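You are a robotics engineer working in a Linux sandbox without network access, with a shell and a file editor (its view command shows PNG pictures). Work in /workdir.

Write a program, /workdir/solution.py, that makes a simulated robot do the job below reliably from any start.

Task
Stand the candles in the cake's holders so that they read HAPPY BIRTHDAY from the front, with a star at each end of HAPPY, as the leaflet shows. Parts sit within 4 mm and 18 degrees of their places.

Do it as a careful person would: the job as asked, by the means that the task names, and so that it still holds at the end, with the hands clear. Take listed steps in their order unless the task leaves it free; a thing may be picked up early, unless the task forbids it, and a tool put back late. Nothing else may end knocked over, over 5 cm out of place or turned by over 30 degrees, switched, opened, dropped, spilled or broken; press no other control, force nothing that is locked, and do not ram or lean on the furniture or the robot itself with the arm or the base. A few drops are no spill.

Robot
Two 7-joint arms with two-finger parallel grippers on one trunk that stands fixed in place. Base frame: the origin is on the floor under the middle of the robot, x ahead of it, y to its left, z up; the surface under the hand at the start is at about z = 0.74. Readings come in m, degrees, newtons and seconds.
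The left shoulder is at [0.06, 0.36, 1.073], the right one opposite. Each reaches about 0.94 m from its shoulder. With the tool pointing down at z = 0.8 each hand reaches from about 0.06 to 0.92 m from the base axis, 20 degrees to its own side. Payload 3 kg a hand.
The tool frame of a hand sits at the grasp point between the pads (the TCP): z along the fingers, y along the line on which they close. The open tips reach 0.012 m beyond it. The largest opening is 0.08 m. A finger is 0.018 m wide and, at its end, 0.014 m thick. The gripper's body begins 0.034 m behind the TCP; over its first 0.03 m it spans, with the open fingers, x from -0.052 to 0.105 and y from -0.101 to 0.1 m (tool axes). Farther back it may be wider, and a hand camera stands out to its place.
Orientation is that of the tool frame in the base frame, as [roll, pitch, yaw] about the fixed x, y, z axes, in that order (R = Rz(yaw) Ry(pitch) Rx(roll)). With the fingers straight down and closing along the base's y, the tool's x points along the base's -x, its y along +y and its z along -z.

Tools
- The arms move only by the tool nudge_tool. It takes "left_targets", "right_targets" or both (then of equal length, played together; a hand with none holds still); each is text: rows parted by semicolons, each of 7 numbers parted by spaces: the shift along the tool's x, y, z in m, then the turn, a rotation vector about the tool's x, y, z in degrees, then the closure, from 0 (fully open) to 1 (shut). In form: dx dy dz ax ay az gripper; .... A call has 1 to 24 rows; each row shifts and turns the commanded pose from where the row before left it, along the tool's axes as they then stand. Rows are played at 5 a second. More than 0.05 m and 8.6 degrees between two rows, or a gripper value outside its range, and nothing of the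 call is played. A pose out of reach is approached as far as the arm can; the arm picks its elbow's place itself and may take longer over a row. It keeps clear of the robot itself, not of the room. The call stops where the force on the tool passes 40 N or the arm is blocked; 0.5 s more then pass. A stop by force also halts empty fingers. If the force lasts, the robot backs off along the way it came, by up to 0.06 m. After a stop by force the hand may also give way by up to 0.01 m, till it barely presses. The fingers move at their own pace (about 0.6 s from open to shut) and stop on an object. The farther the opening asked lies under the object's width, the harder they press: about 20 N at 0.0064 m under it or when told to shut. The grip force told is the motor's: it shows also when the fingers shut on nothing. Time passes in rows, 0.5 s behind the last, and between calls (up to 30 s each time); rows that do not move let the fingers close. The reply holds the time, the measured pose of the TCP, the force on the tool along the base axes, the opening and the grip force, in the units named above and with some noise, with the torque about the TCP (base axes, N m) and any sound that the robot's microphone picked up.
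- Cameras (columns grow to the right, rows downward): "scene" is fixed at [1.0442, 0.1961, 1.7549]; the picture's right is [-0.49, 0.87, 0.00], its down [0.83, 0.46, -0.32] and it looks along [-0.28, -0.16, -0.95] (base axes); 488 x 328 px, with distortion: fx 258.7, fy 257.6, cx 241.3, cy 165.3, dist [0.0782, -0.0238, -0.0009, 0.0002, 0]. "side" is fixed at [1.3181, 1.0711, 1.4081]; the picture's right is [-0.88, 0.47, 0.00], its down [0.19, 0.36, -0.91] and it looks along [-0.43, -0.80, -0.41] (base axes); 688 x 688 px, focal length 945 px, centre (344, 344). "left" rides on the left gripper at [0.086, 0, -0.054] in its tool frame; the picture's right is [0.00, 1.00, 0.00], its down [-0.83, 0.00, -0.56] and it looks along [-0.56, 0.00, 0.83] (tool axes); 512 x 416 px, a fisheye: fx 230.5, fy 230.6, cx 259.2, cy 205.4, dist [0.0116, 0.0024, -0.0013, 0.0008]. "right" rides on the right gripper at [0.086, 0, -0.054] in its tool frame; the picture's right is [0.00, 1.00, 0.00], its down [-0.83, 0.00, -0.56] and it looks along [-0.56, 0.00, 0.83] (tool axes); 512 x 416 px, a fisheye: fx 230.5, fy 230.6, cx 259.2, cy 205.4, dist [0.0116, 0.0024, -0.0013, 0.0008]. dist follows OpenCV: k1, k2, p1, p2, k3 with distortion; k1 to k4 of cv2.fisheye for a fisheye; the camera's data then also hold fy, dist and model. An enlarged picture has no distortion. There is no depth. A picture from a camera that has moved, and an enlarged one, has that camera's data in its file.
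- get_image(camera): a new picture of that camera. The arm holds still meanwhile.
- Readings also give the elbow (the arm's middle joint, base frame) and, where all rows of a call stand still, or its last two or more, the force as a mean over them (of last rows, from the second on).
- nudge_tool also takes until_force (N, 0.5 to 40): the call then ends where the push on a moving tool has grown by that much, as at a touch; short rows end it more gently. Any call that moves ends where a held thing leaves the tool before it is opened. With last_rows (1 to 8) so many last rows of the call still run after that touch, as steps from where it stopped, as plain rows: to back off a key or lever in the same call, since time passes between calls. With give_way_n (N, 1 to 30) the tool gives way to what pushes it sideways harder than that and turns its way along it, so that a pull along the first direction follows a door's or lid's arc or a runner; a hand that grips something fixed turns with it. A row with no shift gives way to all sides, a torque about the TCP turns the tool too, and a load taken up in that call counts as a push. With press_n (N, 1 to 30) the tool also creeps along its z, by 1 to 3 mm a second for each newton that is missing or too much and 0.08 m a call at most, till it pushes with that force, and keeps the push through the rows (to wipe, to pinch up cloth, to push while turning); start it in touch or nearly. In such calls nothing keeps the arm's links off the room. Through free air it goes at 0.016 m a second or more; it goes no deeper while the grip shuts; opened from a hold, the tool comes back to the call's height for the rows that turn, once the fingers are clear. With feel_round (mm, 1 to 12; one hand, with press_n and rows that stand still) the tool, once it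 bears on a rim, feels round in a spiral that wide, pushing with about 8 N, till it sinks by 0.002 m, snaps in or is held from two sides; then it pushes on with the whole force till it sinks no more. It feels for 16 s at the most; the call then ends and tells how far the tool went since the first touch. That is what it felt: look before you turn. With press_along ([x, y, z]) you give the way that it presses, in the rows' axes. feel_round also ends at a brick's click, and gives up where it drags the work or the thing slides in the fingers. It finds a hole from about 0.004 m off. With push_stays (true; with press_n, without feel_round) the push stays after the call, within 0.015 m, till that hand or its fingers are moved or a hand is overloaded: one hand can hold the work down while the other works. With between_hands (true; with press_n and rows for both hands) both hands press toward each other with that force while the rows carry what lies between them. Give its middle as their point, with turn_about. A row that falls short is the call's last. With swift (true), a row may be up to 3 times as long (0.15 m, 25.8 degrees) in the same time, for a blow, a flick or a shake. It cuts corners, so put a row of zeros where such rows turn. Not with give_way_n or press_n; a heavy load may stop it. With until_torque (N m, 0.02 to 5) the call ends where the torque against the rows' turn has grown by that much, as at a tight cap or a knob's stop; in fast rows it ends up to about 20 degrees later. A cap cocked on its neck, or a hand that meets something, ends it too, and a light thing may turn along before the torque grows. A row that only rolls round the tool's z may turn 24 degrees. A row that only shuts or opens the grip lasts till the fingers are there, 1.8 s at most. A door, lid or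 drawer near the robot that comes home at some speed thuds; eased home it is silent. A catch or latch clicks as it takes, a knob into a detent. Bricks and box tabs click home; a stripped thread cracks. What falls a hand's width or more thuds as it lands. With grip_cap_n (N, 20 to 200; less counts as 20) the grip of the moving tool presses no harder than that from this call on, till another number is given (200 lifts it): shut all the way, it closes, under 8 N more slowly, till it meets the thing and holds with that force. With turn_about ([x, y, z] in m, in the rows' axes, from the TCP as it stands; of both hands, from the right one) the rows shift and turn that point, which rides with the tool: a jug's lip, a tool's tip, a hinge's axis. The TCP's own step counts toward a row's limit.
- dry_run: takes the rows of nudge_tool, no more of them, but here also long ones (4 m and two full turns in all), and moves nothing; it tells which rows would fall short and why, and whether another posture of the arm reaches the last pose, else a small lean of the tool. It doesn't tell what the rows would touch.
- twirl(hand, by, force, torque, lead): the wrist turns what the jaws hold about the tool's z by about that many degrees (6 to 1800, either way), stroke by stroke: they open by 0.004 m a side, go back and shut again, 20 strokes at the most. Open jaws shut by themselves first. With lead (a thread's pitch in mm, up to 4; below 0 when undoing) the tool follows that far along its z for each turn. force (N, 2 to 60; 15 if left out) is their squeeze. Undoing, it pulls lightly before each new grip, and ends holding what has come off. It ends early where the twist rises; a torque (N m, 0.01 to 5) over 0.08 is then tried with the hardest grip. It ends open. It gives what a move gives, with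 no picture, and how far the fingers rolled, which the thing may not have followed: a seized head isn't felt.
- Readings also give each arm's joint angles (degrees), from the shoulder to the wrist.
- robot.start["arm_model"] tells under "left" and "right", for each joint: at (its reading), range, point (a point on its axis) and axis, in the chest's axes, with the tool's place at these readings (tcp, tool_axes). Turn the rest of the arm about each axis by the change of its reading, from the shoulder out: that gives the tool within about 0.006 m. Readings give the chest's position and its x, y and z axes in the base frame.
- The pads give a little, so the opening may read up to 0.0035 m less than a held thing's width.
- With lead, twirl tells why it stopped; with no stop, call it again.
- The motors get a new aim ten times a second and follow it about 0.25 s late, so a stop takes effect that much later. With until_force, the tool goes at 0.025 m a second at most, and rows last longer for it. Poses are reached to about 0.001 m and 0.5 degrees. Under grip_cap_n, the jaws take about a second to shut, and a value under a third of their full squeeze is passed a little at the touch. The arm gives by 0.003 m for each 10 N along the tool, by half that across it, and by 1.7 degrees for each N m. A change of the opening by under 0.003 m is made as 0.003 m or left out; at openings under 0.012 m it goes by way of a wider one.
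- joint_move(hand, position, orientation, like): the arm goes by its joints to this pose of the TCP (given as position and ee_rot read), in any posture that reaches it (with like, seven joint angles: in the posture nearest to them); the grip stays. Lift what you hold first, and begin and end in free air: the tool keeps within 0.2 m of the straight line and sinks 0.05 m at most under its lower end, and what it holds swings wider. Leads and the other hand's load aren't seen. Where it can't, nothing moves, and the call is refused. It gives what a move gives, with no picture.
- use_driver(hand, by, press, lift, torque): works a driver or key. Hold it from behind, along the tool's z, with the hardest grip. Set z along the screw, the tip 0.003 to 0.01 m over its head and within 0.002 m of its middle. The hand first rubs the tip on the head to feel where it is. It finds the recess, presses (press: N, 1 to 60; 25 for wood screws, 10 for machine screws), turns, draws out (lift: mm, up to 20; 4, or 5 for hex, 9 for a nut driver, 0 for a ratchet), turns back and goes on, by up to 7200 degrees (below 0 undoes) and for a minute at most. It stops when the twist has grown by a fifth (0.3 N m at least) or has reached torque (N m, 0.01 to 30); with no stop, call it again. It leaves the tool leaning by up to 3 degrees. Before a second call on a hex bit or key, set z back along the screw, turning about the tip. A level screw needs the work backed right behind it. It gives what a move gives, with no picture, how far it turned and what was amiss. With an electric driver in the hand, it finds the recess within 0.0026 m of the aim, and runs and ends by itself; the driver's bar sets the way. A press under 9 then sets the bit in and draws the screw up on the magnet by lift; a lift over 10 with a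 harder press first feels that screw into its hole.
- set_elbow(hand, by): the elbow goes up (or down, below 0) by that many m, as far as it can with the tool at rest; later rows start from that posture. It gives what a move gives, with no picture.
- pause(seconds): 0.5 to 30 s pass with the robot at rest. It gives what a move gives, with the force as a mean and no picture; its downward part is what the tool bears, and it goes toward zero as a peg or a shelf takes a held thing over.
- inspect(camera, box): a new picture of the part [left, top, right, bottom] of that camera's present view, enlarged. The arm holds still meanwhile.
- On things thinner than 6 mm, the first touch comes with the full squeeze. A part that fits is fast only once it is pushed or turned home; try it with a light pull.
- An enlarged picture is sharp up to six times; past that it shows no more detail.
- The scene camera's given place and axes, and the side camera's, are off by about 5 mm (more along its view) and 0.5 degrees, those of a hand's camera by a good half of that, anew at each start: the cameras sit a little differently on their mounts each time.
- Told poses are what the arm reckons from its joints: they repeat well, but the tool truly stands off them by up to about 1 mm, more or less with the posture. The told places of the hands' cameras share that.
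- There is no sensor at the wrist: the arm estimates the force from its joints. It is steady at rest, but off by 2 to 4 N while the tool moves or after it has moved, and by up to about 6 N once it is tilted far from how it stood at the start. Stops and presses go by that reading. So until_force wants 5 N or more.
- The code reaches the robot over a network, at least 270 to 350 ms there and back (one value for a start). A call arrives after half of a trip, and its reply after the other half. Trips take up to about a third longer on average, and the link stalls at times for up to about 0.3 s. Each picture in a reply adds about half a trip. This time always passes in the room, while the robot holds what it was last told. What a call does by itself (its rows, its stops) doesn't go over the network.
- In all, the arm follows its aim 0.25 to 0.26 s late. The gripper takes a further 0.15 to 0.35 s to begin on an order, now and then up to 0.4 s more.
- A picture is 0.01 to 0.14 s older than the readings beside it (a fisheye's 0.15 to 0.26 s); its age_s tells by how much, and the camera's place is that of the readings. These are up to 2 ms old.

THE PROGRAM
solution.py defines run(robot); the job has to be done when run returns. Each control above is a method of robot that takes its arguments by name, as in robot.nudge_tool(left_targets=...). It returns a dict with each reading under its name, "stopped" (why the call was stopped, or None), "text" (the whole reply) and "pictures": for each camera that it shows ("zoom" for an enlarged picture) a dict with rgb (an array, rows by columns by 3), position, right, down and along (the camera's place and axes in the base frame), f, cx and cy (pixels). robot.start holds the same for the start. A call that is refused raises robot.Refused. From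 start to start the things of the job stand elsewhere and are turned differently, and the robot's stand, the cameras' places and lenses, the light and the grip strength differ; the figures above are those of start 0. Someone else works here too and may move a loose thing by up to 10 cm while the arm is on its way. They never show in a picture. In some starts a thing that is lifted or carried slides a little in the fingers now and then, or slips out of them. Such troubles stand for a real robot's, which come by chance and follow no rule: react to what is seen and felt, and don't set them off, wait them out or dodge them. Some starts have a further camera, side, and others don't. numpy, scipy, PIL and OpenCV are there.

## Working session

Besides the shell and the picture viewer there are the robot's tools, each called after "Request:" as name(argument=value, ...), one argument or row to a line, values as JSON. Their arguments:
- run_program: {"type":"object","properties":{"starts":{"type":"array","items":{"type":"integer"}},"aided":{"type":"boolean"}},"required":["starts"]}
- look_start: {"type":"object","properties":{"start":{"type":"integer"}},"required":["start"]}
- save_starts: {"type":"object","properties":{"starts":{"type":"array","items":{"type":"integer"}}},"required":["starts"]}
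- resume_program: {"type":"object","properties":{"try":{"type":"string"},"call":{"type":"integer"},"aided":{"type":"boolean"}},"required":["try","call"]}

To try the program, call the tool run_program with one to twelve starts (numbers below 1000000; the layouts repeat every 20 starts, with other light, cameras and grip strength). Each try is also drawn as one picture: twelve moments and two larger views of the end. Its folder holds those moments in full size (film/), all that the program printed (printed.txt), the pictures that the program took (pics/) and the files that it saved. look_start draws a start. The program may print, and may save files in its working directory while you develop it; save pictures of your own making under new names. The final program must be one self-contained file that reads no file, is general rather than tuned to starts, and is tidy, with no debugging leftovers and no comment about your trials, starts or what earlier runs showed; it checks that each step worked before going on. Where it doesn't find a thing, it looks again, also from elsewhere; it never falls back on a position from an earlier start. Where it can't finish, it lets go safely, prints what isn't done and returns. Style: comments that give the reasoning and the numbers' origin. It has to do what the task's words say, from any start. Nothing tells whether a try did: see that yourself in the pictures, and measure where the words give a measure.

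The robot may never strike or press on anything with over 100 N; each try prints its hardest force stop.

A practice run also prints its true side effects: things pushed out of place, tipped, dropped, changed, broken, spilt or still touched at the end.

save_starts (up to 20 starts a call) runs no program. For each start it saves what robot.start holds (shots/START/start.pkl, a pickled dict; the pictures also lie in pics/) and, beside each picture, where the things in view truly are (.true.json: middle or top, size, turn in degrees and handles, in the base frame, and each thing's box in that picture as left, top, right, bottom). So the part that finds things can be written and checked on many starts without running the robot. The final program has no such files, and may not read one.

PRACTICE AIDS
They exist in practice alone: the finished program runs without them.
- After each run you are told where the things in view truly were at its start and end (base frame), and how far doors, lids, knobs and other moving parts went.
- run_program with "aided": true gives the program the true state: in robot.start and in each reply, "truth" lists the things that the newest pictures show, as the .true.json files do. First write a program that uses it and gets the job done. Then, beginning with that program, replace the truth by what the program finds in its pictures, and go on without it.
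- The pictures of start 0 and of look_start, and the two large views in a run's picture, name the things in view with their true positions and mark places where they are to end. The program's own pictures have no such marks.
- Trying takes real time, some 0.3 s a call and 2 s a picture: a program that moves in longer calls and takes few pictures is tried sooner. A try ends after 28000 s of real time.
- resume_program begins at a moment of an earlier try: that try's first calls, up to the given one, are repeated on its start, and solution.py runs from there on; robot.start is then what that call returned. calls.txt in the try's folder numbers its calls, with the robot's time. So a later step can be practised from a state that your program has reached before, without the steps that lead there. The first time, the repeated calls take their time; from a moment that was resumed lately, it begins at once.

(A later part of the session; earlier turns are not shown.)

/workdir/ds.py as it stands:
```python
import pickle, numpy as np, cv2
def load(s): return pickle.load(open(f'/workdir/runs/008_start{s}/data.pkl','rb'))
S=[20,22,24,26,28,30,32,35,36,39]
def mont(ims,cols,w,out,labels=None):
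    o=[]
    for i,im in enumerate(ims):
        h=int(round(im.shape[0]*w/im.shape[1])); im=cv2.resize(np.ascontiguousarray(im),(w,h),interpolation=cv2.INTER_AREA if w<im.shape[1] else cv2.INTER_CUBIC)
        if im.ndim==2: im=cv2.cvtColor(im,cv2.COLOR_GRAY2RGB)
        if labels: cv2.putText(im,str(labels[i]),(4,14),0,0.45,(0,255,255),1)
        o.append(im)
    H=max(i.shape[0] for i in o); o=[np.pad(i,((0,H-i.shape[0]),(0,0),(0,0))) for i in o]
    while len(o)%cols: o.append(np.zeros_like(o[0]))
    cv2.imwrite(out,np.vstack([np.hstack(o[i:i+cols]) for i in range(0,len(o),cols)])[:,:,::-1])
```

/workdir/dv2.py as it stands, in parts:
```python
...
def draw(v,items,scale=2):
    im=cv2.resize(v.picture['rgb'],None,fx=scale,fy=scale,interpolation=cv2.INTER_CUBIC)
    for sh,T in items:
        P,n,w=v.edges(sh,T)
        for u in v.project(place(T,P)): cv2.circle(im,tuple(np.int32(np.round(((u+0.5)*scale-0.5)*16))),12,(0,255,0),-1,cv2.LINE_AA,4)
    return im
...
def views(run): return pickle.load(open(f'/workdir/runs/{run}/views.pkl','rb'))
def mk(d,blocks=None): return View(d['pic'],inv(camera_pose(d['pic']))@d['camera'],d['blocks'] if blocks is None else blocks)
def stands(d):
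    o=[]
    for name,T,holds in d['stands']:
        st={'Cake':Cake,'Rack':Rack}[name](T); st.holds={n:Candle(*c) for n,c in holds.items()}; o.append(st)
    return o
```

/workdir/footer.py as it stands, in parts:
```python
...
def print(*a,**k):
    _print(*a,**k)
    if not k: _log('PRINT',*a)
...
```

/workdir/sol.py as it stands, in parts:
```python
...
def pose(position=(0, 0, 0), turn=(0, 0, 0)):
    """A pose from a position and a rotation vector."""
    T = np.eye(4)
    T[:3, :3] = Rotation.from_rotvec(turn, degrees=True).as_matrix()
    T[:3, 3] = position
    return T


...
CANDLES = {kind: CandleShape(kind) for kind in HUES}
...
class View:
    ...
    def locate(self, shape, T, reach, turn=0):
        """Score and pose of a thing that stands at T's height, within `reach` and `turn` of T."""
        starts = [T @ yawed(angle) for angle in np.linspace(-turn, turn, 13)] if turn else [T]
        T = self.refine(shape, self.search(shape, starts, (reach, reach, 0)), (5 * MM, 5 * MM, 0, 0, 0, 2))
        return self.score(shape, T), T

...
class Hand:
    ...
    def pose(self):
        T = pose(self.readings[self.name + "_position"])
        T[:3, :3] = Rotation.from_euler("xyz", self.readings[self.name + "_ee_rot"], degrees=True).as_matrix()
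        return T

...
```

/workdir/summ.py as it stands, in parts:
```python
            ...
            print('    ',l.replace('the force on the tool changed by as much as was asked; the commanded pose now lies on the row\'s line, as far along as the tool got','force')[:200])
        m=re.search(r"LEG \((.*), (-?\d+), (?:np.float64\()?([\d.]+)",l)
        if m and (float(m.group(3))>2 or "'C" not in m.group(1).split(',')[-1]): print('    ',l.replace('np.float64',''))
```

```bash
cd /workdir; python summ.py 011 | grep -v "didn't get where" | cut -c1-170; echo; grep -n -B3 -A22 "LEG ('Y'" runs/011_start40/log.txt | sed 's/np.float64//' | cut -c1-170 | tail -n 34; tail -n 22 runs/011_start42/log.txt | cut -c1-170 | head -14
```

```text
011_start40 legs 16 find 0.13 stand 0.36 firm 0.14 askew+0.15 far 0.29 1097.3 c461 end 165 pics, real 817 s cpu 265
      259.7 c117 LEG ('Y', 'right', 'R0', 'C5', 13, (3.8))
      283.4 c130 PRINT Looking again: the cake or the rack isn't where it was seen
      293.4 c137   grip askew 0.29 slid 0.15 firm 0.14 [-0.7 -13.0 6.5 -23.6 0.6 0.4] err [ 0.7 -5.8  6. ] yaw 0.2 tilt 0 w 0.0077
      302.6 c142   find Y 0.13 None pic 52
      302.6 c142 PRINT Trying another seat: the Y doesn't stand where it was put
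      561.5 c217 LEG ('*', 'right', 'R7', 'C0', 13, (5.3))
      780.3 c348 LEG ('D', 'right', 'R3', 'R4', 4, (6.1))
     1097.3 c461 PRINT Not done: Y in holder 15
011_start42 legs 5 find 0.49 stand 0.34 firm 0.49 askew+0.05 far 0.39  287.4 c131 end 42 pics, real 219 s cpu 53
      287.4 c131 PRINT Not done: Y in holder 6, * in holder 1, * in holder 7, B in holder 8, I in holder 9, R in holder 10, T in holder 11, H in holder 12, D in holder 13
011_start44 legs 16 find 0.38 stand 0.32 firm 0.31 askew+0.23 far 0.42  665.5 c353 end 130 pics, real 503 s cpu 96
      265.0 c119   find Y 0.50 [-1.0 3.8 0.0 0.0 0.0 -0.7] err [0.1 2.9 0. ] yaw 0.1 tilt 0 pic 43
      504.0 c264 LEG ('D', 'right', 'R3', 'R4', 0, (5.5))
      528.2 c277   stand 0.38 [-0.5 4.1 0.0 0.0 0.0 0.1]
      546.1 c286   find D 0.38 [0.1 -4.4 0.0 0.0 0.0 -1.6] err [ 0.  -2.6  0. ] yaw -1.4 tilt 0 pic 106
011_start50 legs 17 find 0.47 stand 0.29 firm 0.39 askew+0.21 far 0.44  742.8 c372 end 137 pics, real 545 s cpu 97
      369.3 c171 LEG ('B', 'left', 'L3', 'L0', 4, (9.3))
      373.4 c173   find B 0.57 [-0.2 -3.8 0.0 0.0 0.0 0.2] err [ 0.6 -1.8  0. ] yaw 0.1 tilt 0 pic 64
      399.4 c189 LEG ('B', 'right', 'L0', 'C7', 7, (3.6))
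      409.2 c192   find B 0.58 [-2.5 3.6 0.0 0.0 0.0 -0.1] err [-1.1  2.   0. ] yaw 0.5 tilt 0 pic 71
      466.6 c226 LEG ('R', 'left', 'L1', 'L0', 0, (7.8))
      499.4 c245 LEG ('R', 'right', 'L0', 'C9', 7, (3.3))
      566.4 c282 LEG ('H', 'left', 'L6', 'C11', 13, (6.9))
      601.1 c301 LEG ('D', 'right', 'R3', 'C12', 4, (2.4))
      636.6 c320 LEG ('A', 'left', 'L2', 'C13', 7, (2.2))

67- 336.7 c156 read Cake True [736.3 96.5 818.0 0.0 0.0 -0.5] 0.38 {1: 'H 0.8 1', 2: 'A 0.6 -0', 3: 'P 1.0 -0', 4: 'P 0.3 0'} pic 56
68- 360.5 c159 read Rack True [759.2 356.2 766.0 0.0 0.0 -0.2] 0.59 {1: 'R 0.6 -1', 2: 'A 1.2 -0', 3: 'B 1.4 -1', 4: '* 0.6 -1', 5: 'Y 0.9 0', 6: 'H 0.9 0'} pic 57
69- 373.9 c162 read Rack True [759.7 -154.7 766.0 0.0 0.0 -0.2] 0.55 {2: 'I 1.5 -0', 3: 'D 2.7 0', 4: 'T 0.4 1', 7: '* 2.8 0'} pic 58
70- 403.1 c171 cake True 0.38 [737.0 98.3 818.0 0.0 0.0 -0.5]
71- 411.1 c174 read Cake True [736.4 96.8 818.0 0.0 0.0 -0.6] 0.39 {1: 'H 0.8 0', 2: 'A 0.5 -0', 3: 'P 1.0 0', 4: 'P 0.2 0'} pic 62
72- 435.6 c177 read Rack True [759.0 356.1 766.0 0.0 0.0 -0.1] 0.59 {1: 'R 0.6 -1', 2: 'A 1.0 -0', 3: 'B 1.3 -0', 4: '* 0.5 -0', 5: 'Y 0.8 0', 6: 'H 0.9 0'} pic 63
73- 449.1 c180 read Rack True [759.7 -154.5 766.0 0.0 0.0 -0.2] 0.55 {2: 'I 1.3 0', 3: 'D 2.4 0', 4: 'T 0.2 1', 7: '* 2.5 0'} pic 64
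--
75- 486.8 c192 read Cake True [736.5 97.0 818.0 0.0 0.0 -0.5] 0.39 {1: 'H 0.6 0', 2: 'A 0.4 -0', 3: 'P 0.9 0', 4: 'P 0.1 0'} pic 68
76- 511.3 c195 read Rack True [759.8 -154.6 766.0 0.0 0.0 -0.2] 0.55 {2: 'I 1.4 0', 3: 'D 2.5 0', 4: 'T 0.3 1', 7: '* 2.6 0'} pic 69
77- 525.1 c198 read Rack True [759.1 356.0 766.0 0.0 0.0 -0.1] 0.61 {1: 'R 0.7 -0', 2: 'A 1.1 -0', 3: 'B 1.4 -0', 4: '* 0.6 -0', 5: 'Y 0.8 0', 6: 'H 1.0 0'} pic 70
78: 525.1 c198 LEG ('Y', 'left', 'L5', 'C5', 0, (1.2))
79- 536.4 c201   find Y 0.53 [0.9 -0.2 0.0 0.0 0.0 0.1] err [ 0.  -0.1  0. ] yaw 0.0 tilt 0 pic 71
80- 541.0 c203   creep True [0.5 -0.0 -0.3 -0.2 -0.1 0.1] F [-0.6, 1.6, 0.7] str 0.5905 elb [0.3402, 0.3401, 1.2401]
81- 543.0 c205   take 0.54 [0.2 0.5 1.2 0.2 0.1 0.1] err [ 0.2 -0.2 -0. ] yaw -0.0 tilt 0
82- 545.6 c206   creep True [-0.1 0.1 0.4 0.0 -0.0 0.1] F [-1.5, -0.1, 0.0] str 0.5870 elb [0.3309, 0.3401, 1.254]
83- 548.6 c208   stand 0.41 [0.9 -0.3 0.0 0.0 0.0 -0.0]
84- 548.6 c209   grip askew 0.55 slid 0.55 firm 0.55 [-0.1 -0.2 -0.1 0.0 0.0 0.2] err [ 0.  -0.4  0.3] yaw -0.3 tilt 0 w 0.0077
85- 552.8 c211   stand 0.39 [0.4 -0.6 0.0 0.0 0.0 -0.0]
86- 552.8 c212   grip askew 0.55 slid 0.55 firm 0.53 [-0.1 -0.1 0.2 -0.7 -0.0 -0.2] err [ 0.3 -0.2 -0.1] yaw -0.4 tilt 1 w 0.0077
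87- 558.5 c214   creep True [0.0 -0.4 -0.0 -0.2 -0.1 0.4] F [-0.8, 2.0, 1.7] str 0.5913 elb [0.3028, 0.259, 1.2671]
88- 561.5 c217   find Y 0.47 [-0.1 -0.7 0.0 0.0 0.0 -0.3] err [ 0.3 -1.3  0. ] yaw 0.1 tilt 0 pic 77
89- 561.5 c217 LEG ('*', 'right', 'R7', 'C0', 13, (5.3))
90- 573.6 c221   find * 0.59 [0.6 1.4 0.0 0.0 0.0 -0.6] err [0.5 2.6 0. ] yaw -0.6 tilt 0 pic 78
91- 578.2 c223   creep True [0.2 -0.2 0.1 -0.2 0.1 -0.1] F [-0.4, -0.1, -0.1] str 0.7111 elb [0.3789, -0.2889, 1.0797]
92- 580.0 c225   take 0.47 [0.4 1.6 0.7 0.0 -0.2 0.8] err [ 0.9  2.5 -0. ] yaw 0.7 tilt 3
93- 582.6 c226   creep True [0.1 -0.2 -0.6 0.0 0.0 -0.0] F [0.3, 0.2, -1.4] str 0.7088 elb [0.3781, -0.2911, 1.1009]
94- 585.4 c228   stand 0.38 [1.1 1.8 0.0 0.0 0.0 0.2]
95- 585.4 c229   grip askew 0.53 slid 0.53 firm 0.53 [-0.4 -0.6 0.4 0.1 0.5 -0.1] err [-0.2  2.   0.9] yaw 0.6 tilt 1 w 0.0077
96- 589.5 c231   stand 0.37 [0.3 0.4 0.0 0.0 0.0 -0.1]
97- 589.5 c232   grip askew 0.49 slid 0.45 firm 0.46 [-0.1 0.1 -0.0 0.0 0.1 0.2] err [0.3 2.2 0.6] yaw 0.9 tilt 0 w 0.0077
98- 595.0 c234   creep True [0.0 0.1 -0.1 -0.1 -0.2 0.1] F [0.4, 0.3, 0.8] str 0.6341 elb [0.3341, -0.262, 1.2221]
99- 598.4 c237   find * 0.53 [0.1 0.4 0.0 0.0 0.0 -0.6] err [0.4 1.9 0. ] yaw 0.9 tilt 0 pic 84
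100- 598.4 c237 LEG ('*', 'left', 'L4', 'C6', 0, (1.1))
 253.0 c106   creep True [-0.4 0.4 -0.3 0.0 0.0 -0.0] F [-1.4, -0.2, -1.8] str 0.4802 elb [0.2731, 0.3031, 1.3139]
 256.0 c108   stand 0.39 [-2.1 0.1 0.0 0.0 0.0 0.1]
 256.0 c109   grip askew 0.52 slid 0.52 firm 0.52 [0.1 -0.2 -0.3 -0.2 0.1 0.0] err [-0.5 -0.3  0.4] yaw 0.0 tilt 0 w 0.0077
 260.3 c111   stand 0.34 [0.3 -0.4 0.0 0.0 0.0 0.1]
 260.3 c112   grip askew 0.43 slid 0.55 firm 0.55 [-0.2 -0.2 0.3 -0.0 -0.2 0.3] err [-0.9 -0.8  0.1] yaw 0.3 tilt 0 w 0.0077
 266.2 c114   creep True [-0.2 0.2 0.2 0.0 -0.3 0.2] F [-0.2, -0.5, 0.9] str 0.5947 elb [0.298, 0.242, 1.263]
 269.7 c117   find P 0.50 [0.5 -0.5 0.0 0.0 0.0 -0.2] err [-0.5 -1.2  0. ] yaw -0.1 tilt 0 pic 42
 269.7 c117 LEG ('Y', 'left', 'R0', 'C5', 4, np.float64(1.4))
 273.4 c118 PRINT Looking again: the left hand didn't get where it was sent (None)
 274.4 c119 PRINT Looking again: the left hand didn't get where it was sent (None)
 275.4 c120 PRINT Looking again: the left hand didn't get where it was sent (None)
 276.4 c121 PRINT Looking again: the left hand didn't get where it was sent (None)
 277.4 c122 PRINT Looking again: the left hand didn't get where it was sent (None)
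 278.4 c123 PRINT Looking again: the left hand didn't get where it was sent (None)
```

```bash
cd /workdir; sed -n '/^ 259.7 c117 LEG/,/c142 PRINT/p' runs/011_start40/log.txt | cut -c1-170; grep -h -B3 -A3 -E "firm 0.[0-3]" runs/011_start44/log.txt runs/011_start50/log.txt | cut -c1-150; sed -n 118,124p runs/011_start42/calls.txt | cut -c1-420
```

```text
 259.7 c117 LEG ('Y', 'right', 'R0', 'C5', 13, np.float64(3.8))
 267.3 c120   find Y 0.52 [0.4 0.8 0.0 0.0 0.0 -0.6] err [0.4 2.7 0. ] yaw 0.0 tilt 0 pic 43
 271.7 c122   creep True [-0.6 0.5 0.1 0.1 -0.2 -0.2] F [0.1, 0.1, -0.4] str 0.5507 elb [0.3199, -0.311, 1.264]
 273.5 c124   take 0.52 [0.4 -1.1 1.2 0.0 0.1 -0.0] err [0.2 2.8 0. ] yaw 0.1 tilt 0
 276.2 c125   creep True [0.5 0.1 0.1 0.0 0.0 0.0] F [0.1, 1.4, -1.9] str 0.5467 elb [0.31, -0.3129, 1.278]
 279.9 c127   stand 0.37 [0.8 1.5 0.0 0.0 0.0 0.1]
 279.9 c128   grip askew 0.49 slid 0.49 firm 0.41 [0.1 0.4 -0.1 -0.2 -0.0 -0.2] err [ 0.2  2.3 -0.3] yaw -0.5 tilt 2 w 0.0077
 283.4 c130 PRINT Looking again: the cake or the rack isn't where it was seen
 289.3 c133   stand 0.44 [0.3 -0.6 0.0 0.0 0.0 0.1]
 289.3 c134   grip askew 0.49 slid 0.49 firm 0.49 [0.1 0.1 0.1 0.1 0.2 0.1] err [0.3 2.6 0.7] yaw -0.2 tilt 0 w 0.0077
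 293.4 c136   stand 0.46 [0.0 0.8 0.0 0.0 0.0 0.3]
 293.4 c137   grip askew 0.29 slid 0.15 firm 0.14 [-0.7 -13.0 6.5 -23.6 0.6 0.4] err [ 0.7 -5.8  6. ] yaw 0.2 tilt 0 w 0.0077
 299.0 c139   creep True [-1.3 -0.4 -1.3 -0.0 0.0 0.1] F [-0.3, 0.9, 3.5] str 0.5439 elb [0.3341, -0.384, 1.249]
 302.6 c142   find Y 0.13 None pic 52
 302.6 c142 PRINT Trying another seat: the Y doesn't stand where it was put
 400.1 c200   stand 0.39 [0.7 2.8 0.0 0.0 0.0 0.3]
 400.1 c201   grip askew 0.56 slid 0.55 firm 0.55 [-0.3 0.4 -0.3 0.2 -0.0 -0.4] err [-0.1  2.8 -0.3] yaw -0.4 tilt 0 w 0.0077
 404.2 c203   stand 0.40 [-1.0 0.4 0.0 0.0 0.0 0.1]
 404.2 c204   grip askew 0.54 slid 0.53 firm 0.31 [-0.3 0.1 0.6 -0.1 0.0 -0.2] err [-0.2  2.9  0.2] yaw 0.2 tilt 0 w 0.0077
 409.8 c206   creep True [-0.5 -0.1 -0.5 -0.1 0.1 -0.2] F [-2.9, 0.8, 2.0] str 0.6820 elb [0.3361, -0.2191, 1.1761]
 413.1 c209   find I 0.57 [0.1 0.1 0.0 0.0 0.0 0.7] err [0.2 2.5 0. ] yaw 0.2 tilt 0 pic 77
 413.1 c209 LEG ('R', 'left', 'L1', 'C9', 0, np.float64(1.2))
--
 349.8 c159   take 0.62 [0.5 1.0 1.3 -0.1 0.1 0.1] err [ 0.6 -2.   0. ] yaw 0.6 tilt 0
 352.6 c160   creep True [-0.0 0.3 0.1 -0.0 -0.0 0.0] F [3.4, -2.2, -0.6] str 0.5453 elb [0.305, 0.31, 1.283]
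 355.7 c162   stand 0.42 [1.2 -2.0 0.0 0.0 0.0 0.2]
 355.7 c163   grip askew 0.60 slid 0.60 firm 0.39 [0.2 0.3 -0.6 -0.1 0.1 -0.2] err [ 0.5 -2.4 -0. ] yaw -0.6 tilt 0 w 0.0078
 359.9 c165   stand 0.39 [0.1 -0.2 0.0 0.0 0.0 0.1]
 359.9 c166   grip askew 0.57 slid 0.57 firm 0.55 [-0.3 -0.6 0.2 -0.1 0.1 0.1] err [ 0.7 -1.7 -0.6] yaw 0.3 tilt 0 w 0.0078
 365.9 c168   creep True [-0.1 0.3 -0.2 0.2 -0.4 0.3] F [2.6, -2.8, 0.4] str 0.6614 elb [0.33, 0.232, 1.2051]
118 273.4 s nudge_tool
119 274.4 s nudge_tool
120 275.4 s nudge_tool
121 276.4 s nudge_tool
122 277.4 s nudge_tool
123 278.4 s nudge_tool
124 279.5 s nudge_tool
```

```bash
cd /workdir; cat > u10.py <<'EOF'
from dv2 import *
A=views('011_start40'); ims=[]
for d in A:
    if 118<d['call']<143:
        v=mk(d); it=[]
        if d['size'] is None:
            st=min(stands(d),key=lambda s:norm(s.pose[:2,3]-d['pose'][:2,3])); it=[(st,st.pose)]; print(d['call'],v.locate(st,st.pose,0.005)[0])
        elif d['kind']: it=[(CANDLES['Y'],d['pose']@d['grip']@d['bias'])]
        ims.append(draw(v,it)); print(d['call'],d['size'],d['pose'][:3,3],[t for t in d['truth'] if ' y ' in t['name'] and t['centre'][1]<0.2])
mont(ims,4,470,'my/a.png',[d['call'] for d in A if 118<d['call']<143])
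EOF
python u10.py | cut -c1-200
```

```text
120 0.07 [ 0.6784 -0.1877  0.829 ] [{'name': 'letter y candle', 'centre': [0.679, -0.19, 0.778], 'size': [0.024, 0.008, 0.047], 'yaw': 90.0, 'tilt': 0, 'foot_top_z': [0.754, 0.801]}]
124 0.07 [ 0.6788 -0.1866  0.7889] [{'name': 'letter y candle', 'centre': [0.679, -0.19, 0.778], 'size': [0.024, 0.008, 0.047], 'yaw': 90.0, 'tilt': 0, 'foot_top_z': [0.755, 0.801]}]
127 0.36822716979322073
127 None [0.7253 0.1506 0.9137] [{'name': 'letter y candle', 'centre': [0.726, 0.148, 0.903], 'size': [0.024, 0.008, 0.047], 'yaw': 90.0, 'tilt': 2, 'foot_top_z': [0.879, 0.927]}]
128 0.07 [0.7253 0.1506 0.9137] [{'name': 'letter y candle', 'centre': [0.726, 0.148, 0.903], 'size': [0.024, 0.008, 0.047], 'yaw': 90.0, 'tilt': 2, 'foot_top_z': [0.879, 0.927]}]
130 0.24689109970081027
130 None [0.7079 0.1605 0.8612] [{'name': 'letter y candle', 'centre': [0.708, 0.158, 0.85], 'size': [0.024, 0.008, 0.047], 'yaw': 89.0, 'tilt': 3, 'foot_top_z': [0.827, 0.874]}]
133 0.4376389197131184
133 None [ 0.7077 -0.1883  0.9156] [{'name': 'letter y candle', 'centre': [0.708, -0.191, 0.905], 'size': [0.024, 0.008, 0.047], 'yaw': 90.0, 'tilt': 0, 'foot_top_z': [0.881, 0.928]}]
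134 0.07 [ 0.7077 -0.1883  0.9156] [{'name': 'letter y candle', 'centre': [0.708, -0.191, 0.904], 'size': [0.024, 0.008, 0.047], 'yaw': 90.0, 'tilt': 0, 'foot_top_z': [0.881, 0.928]}]
136 0.45704872268060354
136 None [ 0.6786 -0.1885  0.8084] [{'name': 'letter y candle', 'centre': [0.678, -0.191, 0.797], 'size': [0.024, 0.008, 0.047], 'yaw': 90.0, 'tilt': 1, 'foot_top_z': [0.774, 0.821]}]
137 0.07 [ 0.6786 -0.1885  0.8084] [{'name': 'letter y candle', 'centre': [0.678, -0.191, 0.797], 'size': [0.024, 0.008, 0.047], 'yaw': 90.0, 'tilt': 0, 'foot_top_z': [0.774, 0.821]}]
142 0.07 [ 0.6794 -0.1827  0.83  ] [{'name': 'letter y candle', 'centre': [0.68, -0.157, 0.766], 'size': [0.024, 0.008, 0.047], 'yaw': 91.0, 'tilt': 89, 'foot_top_z': [0.753, 0.778]}]
```

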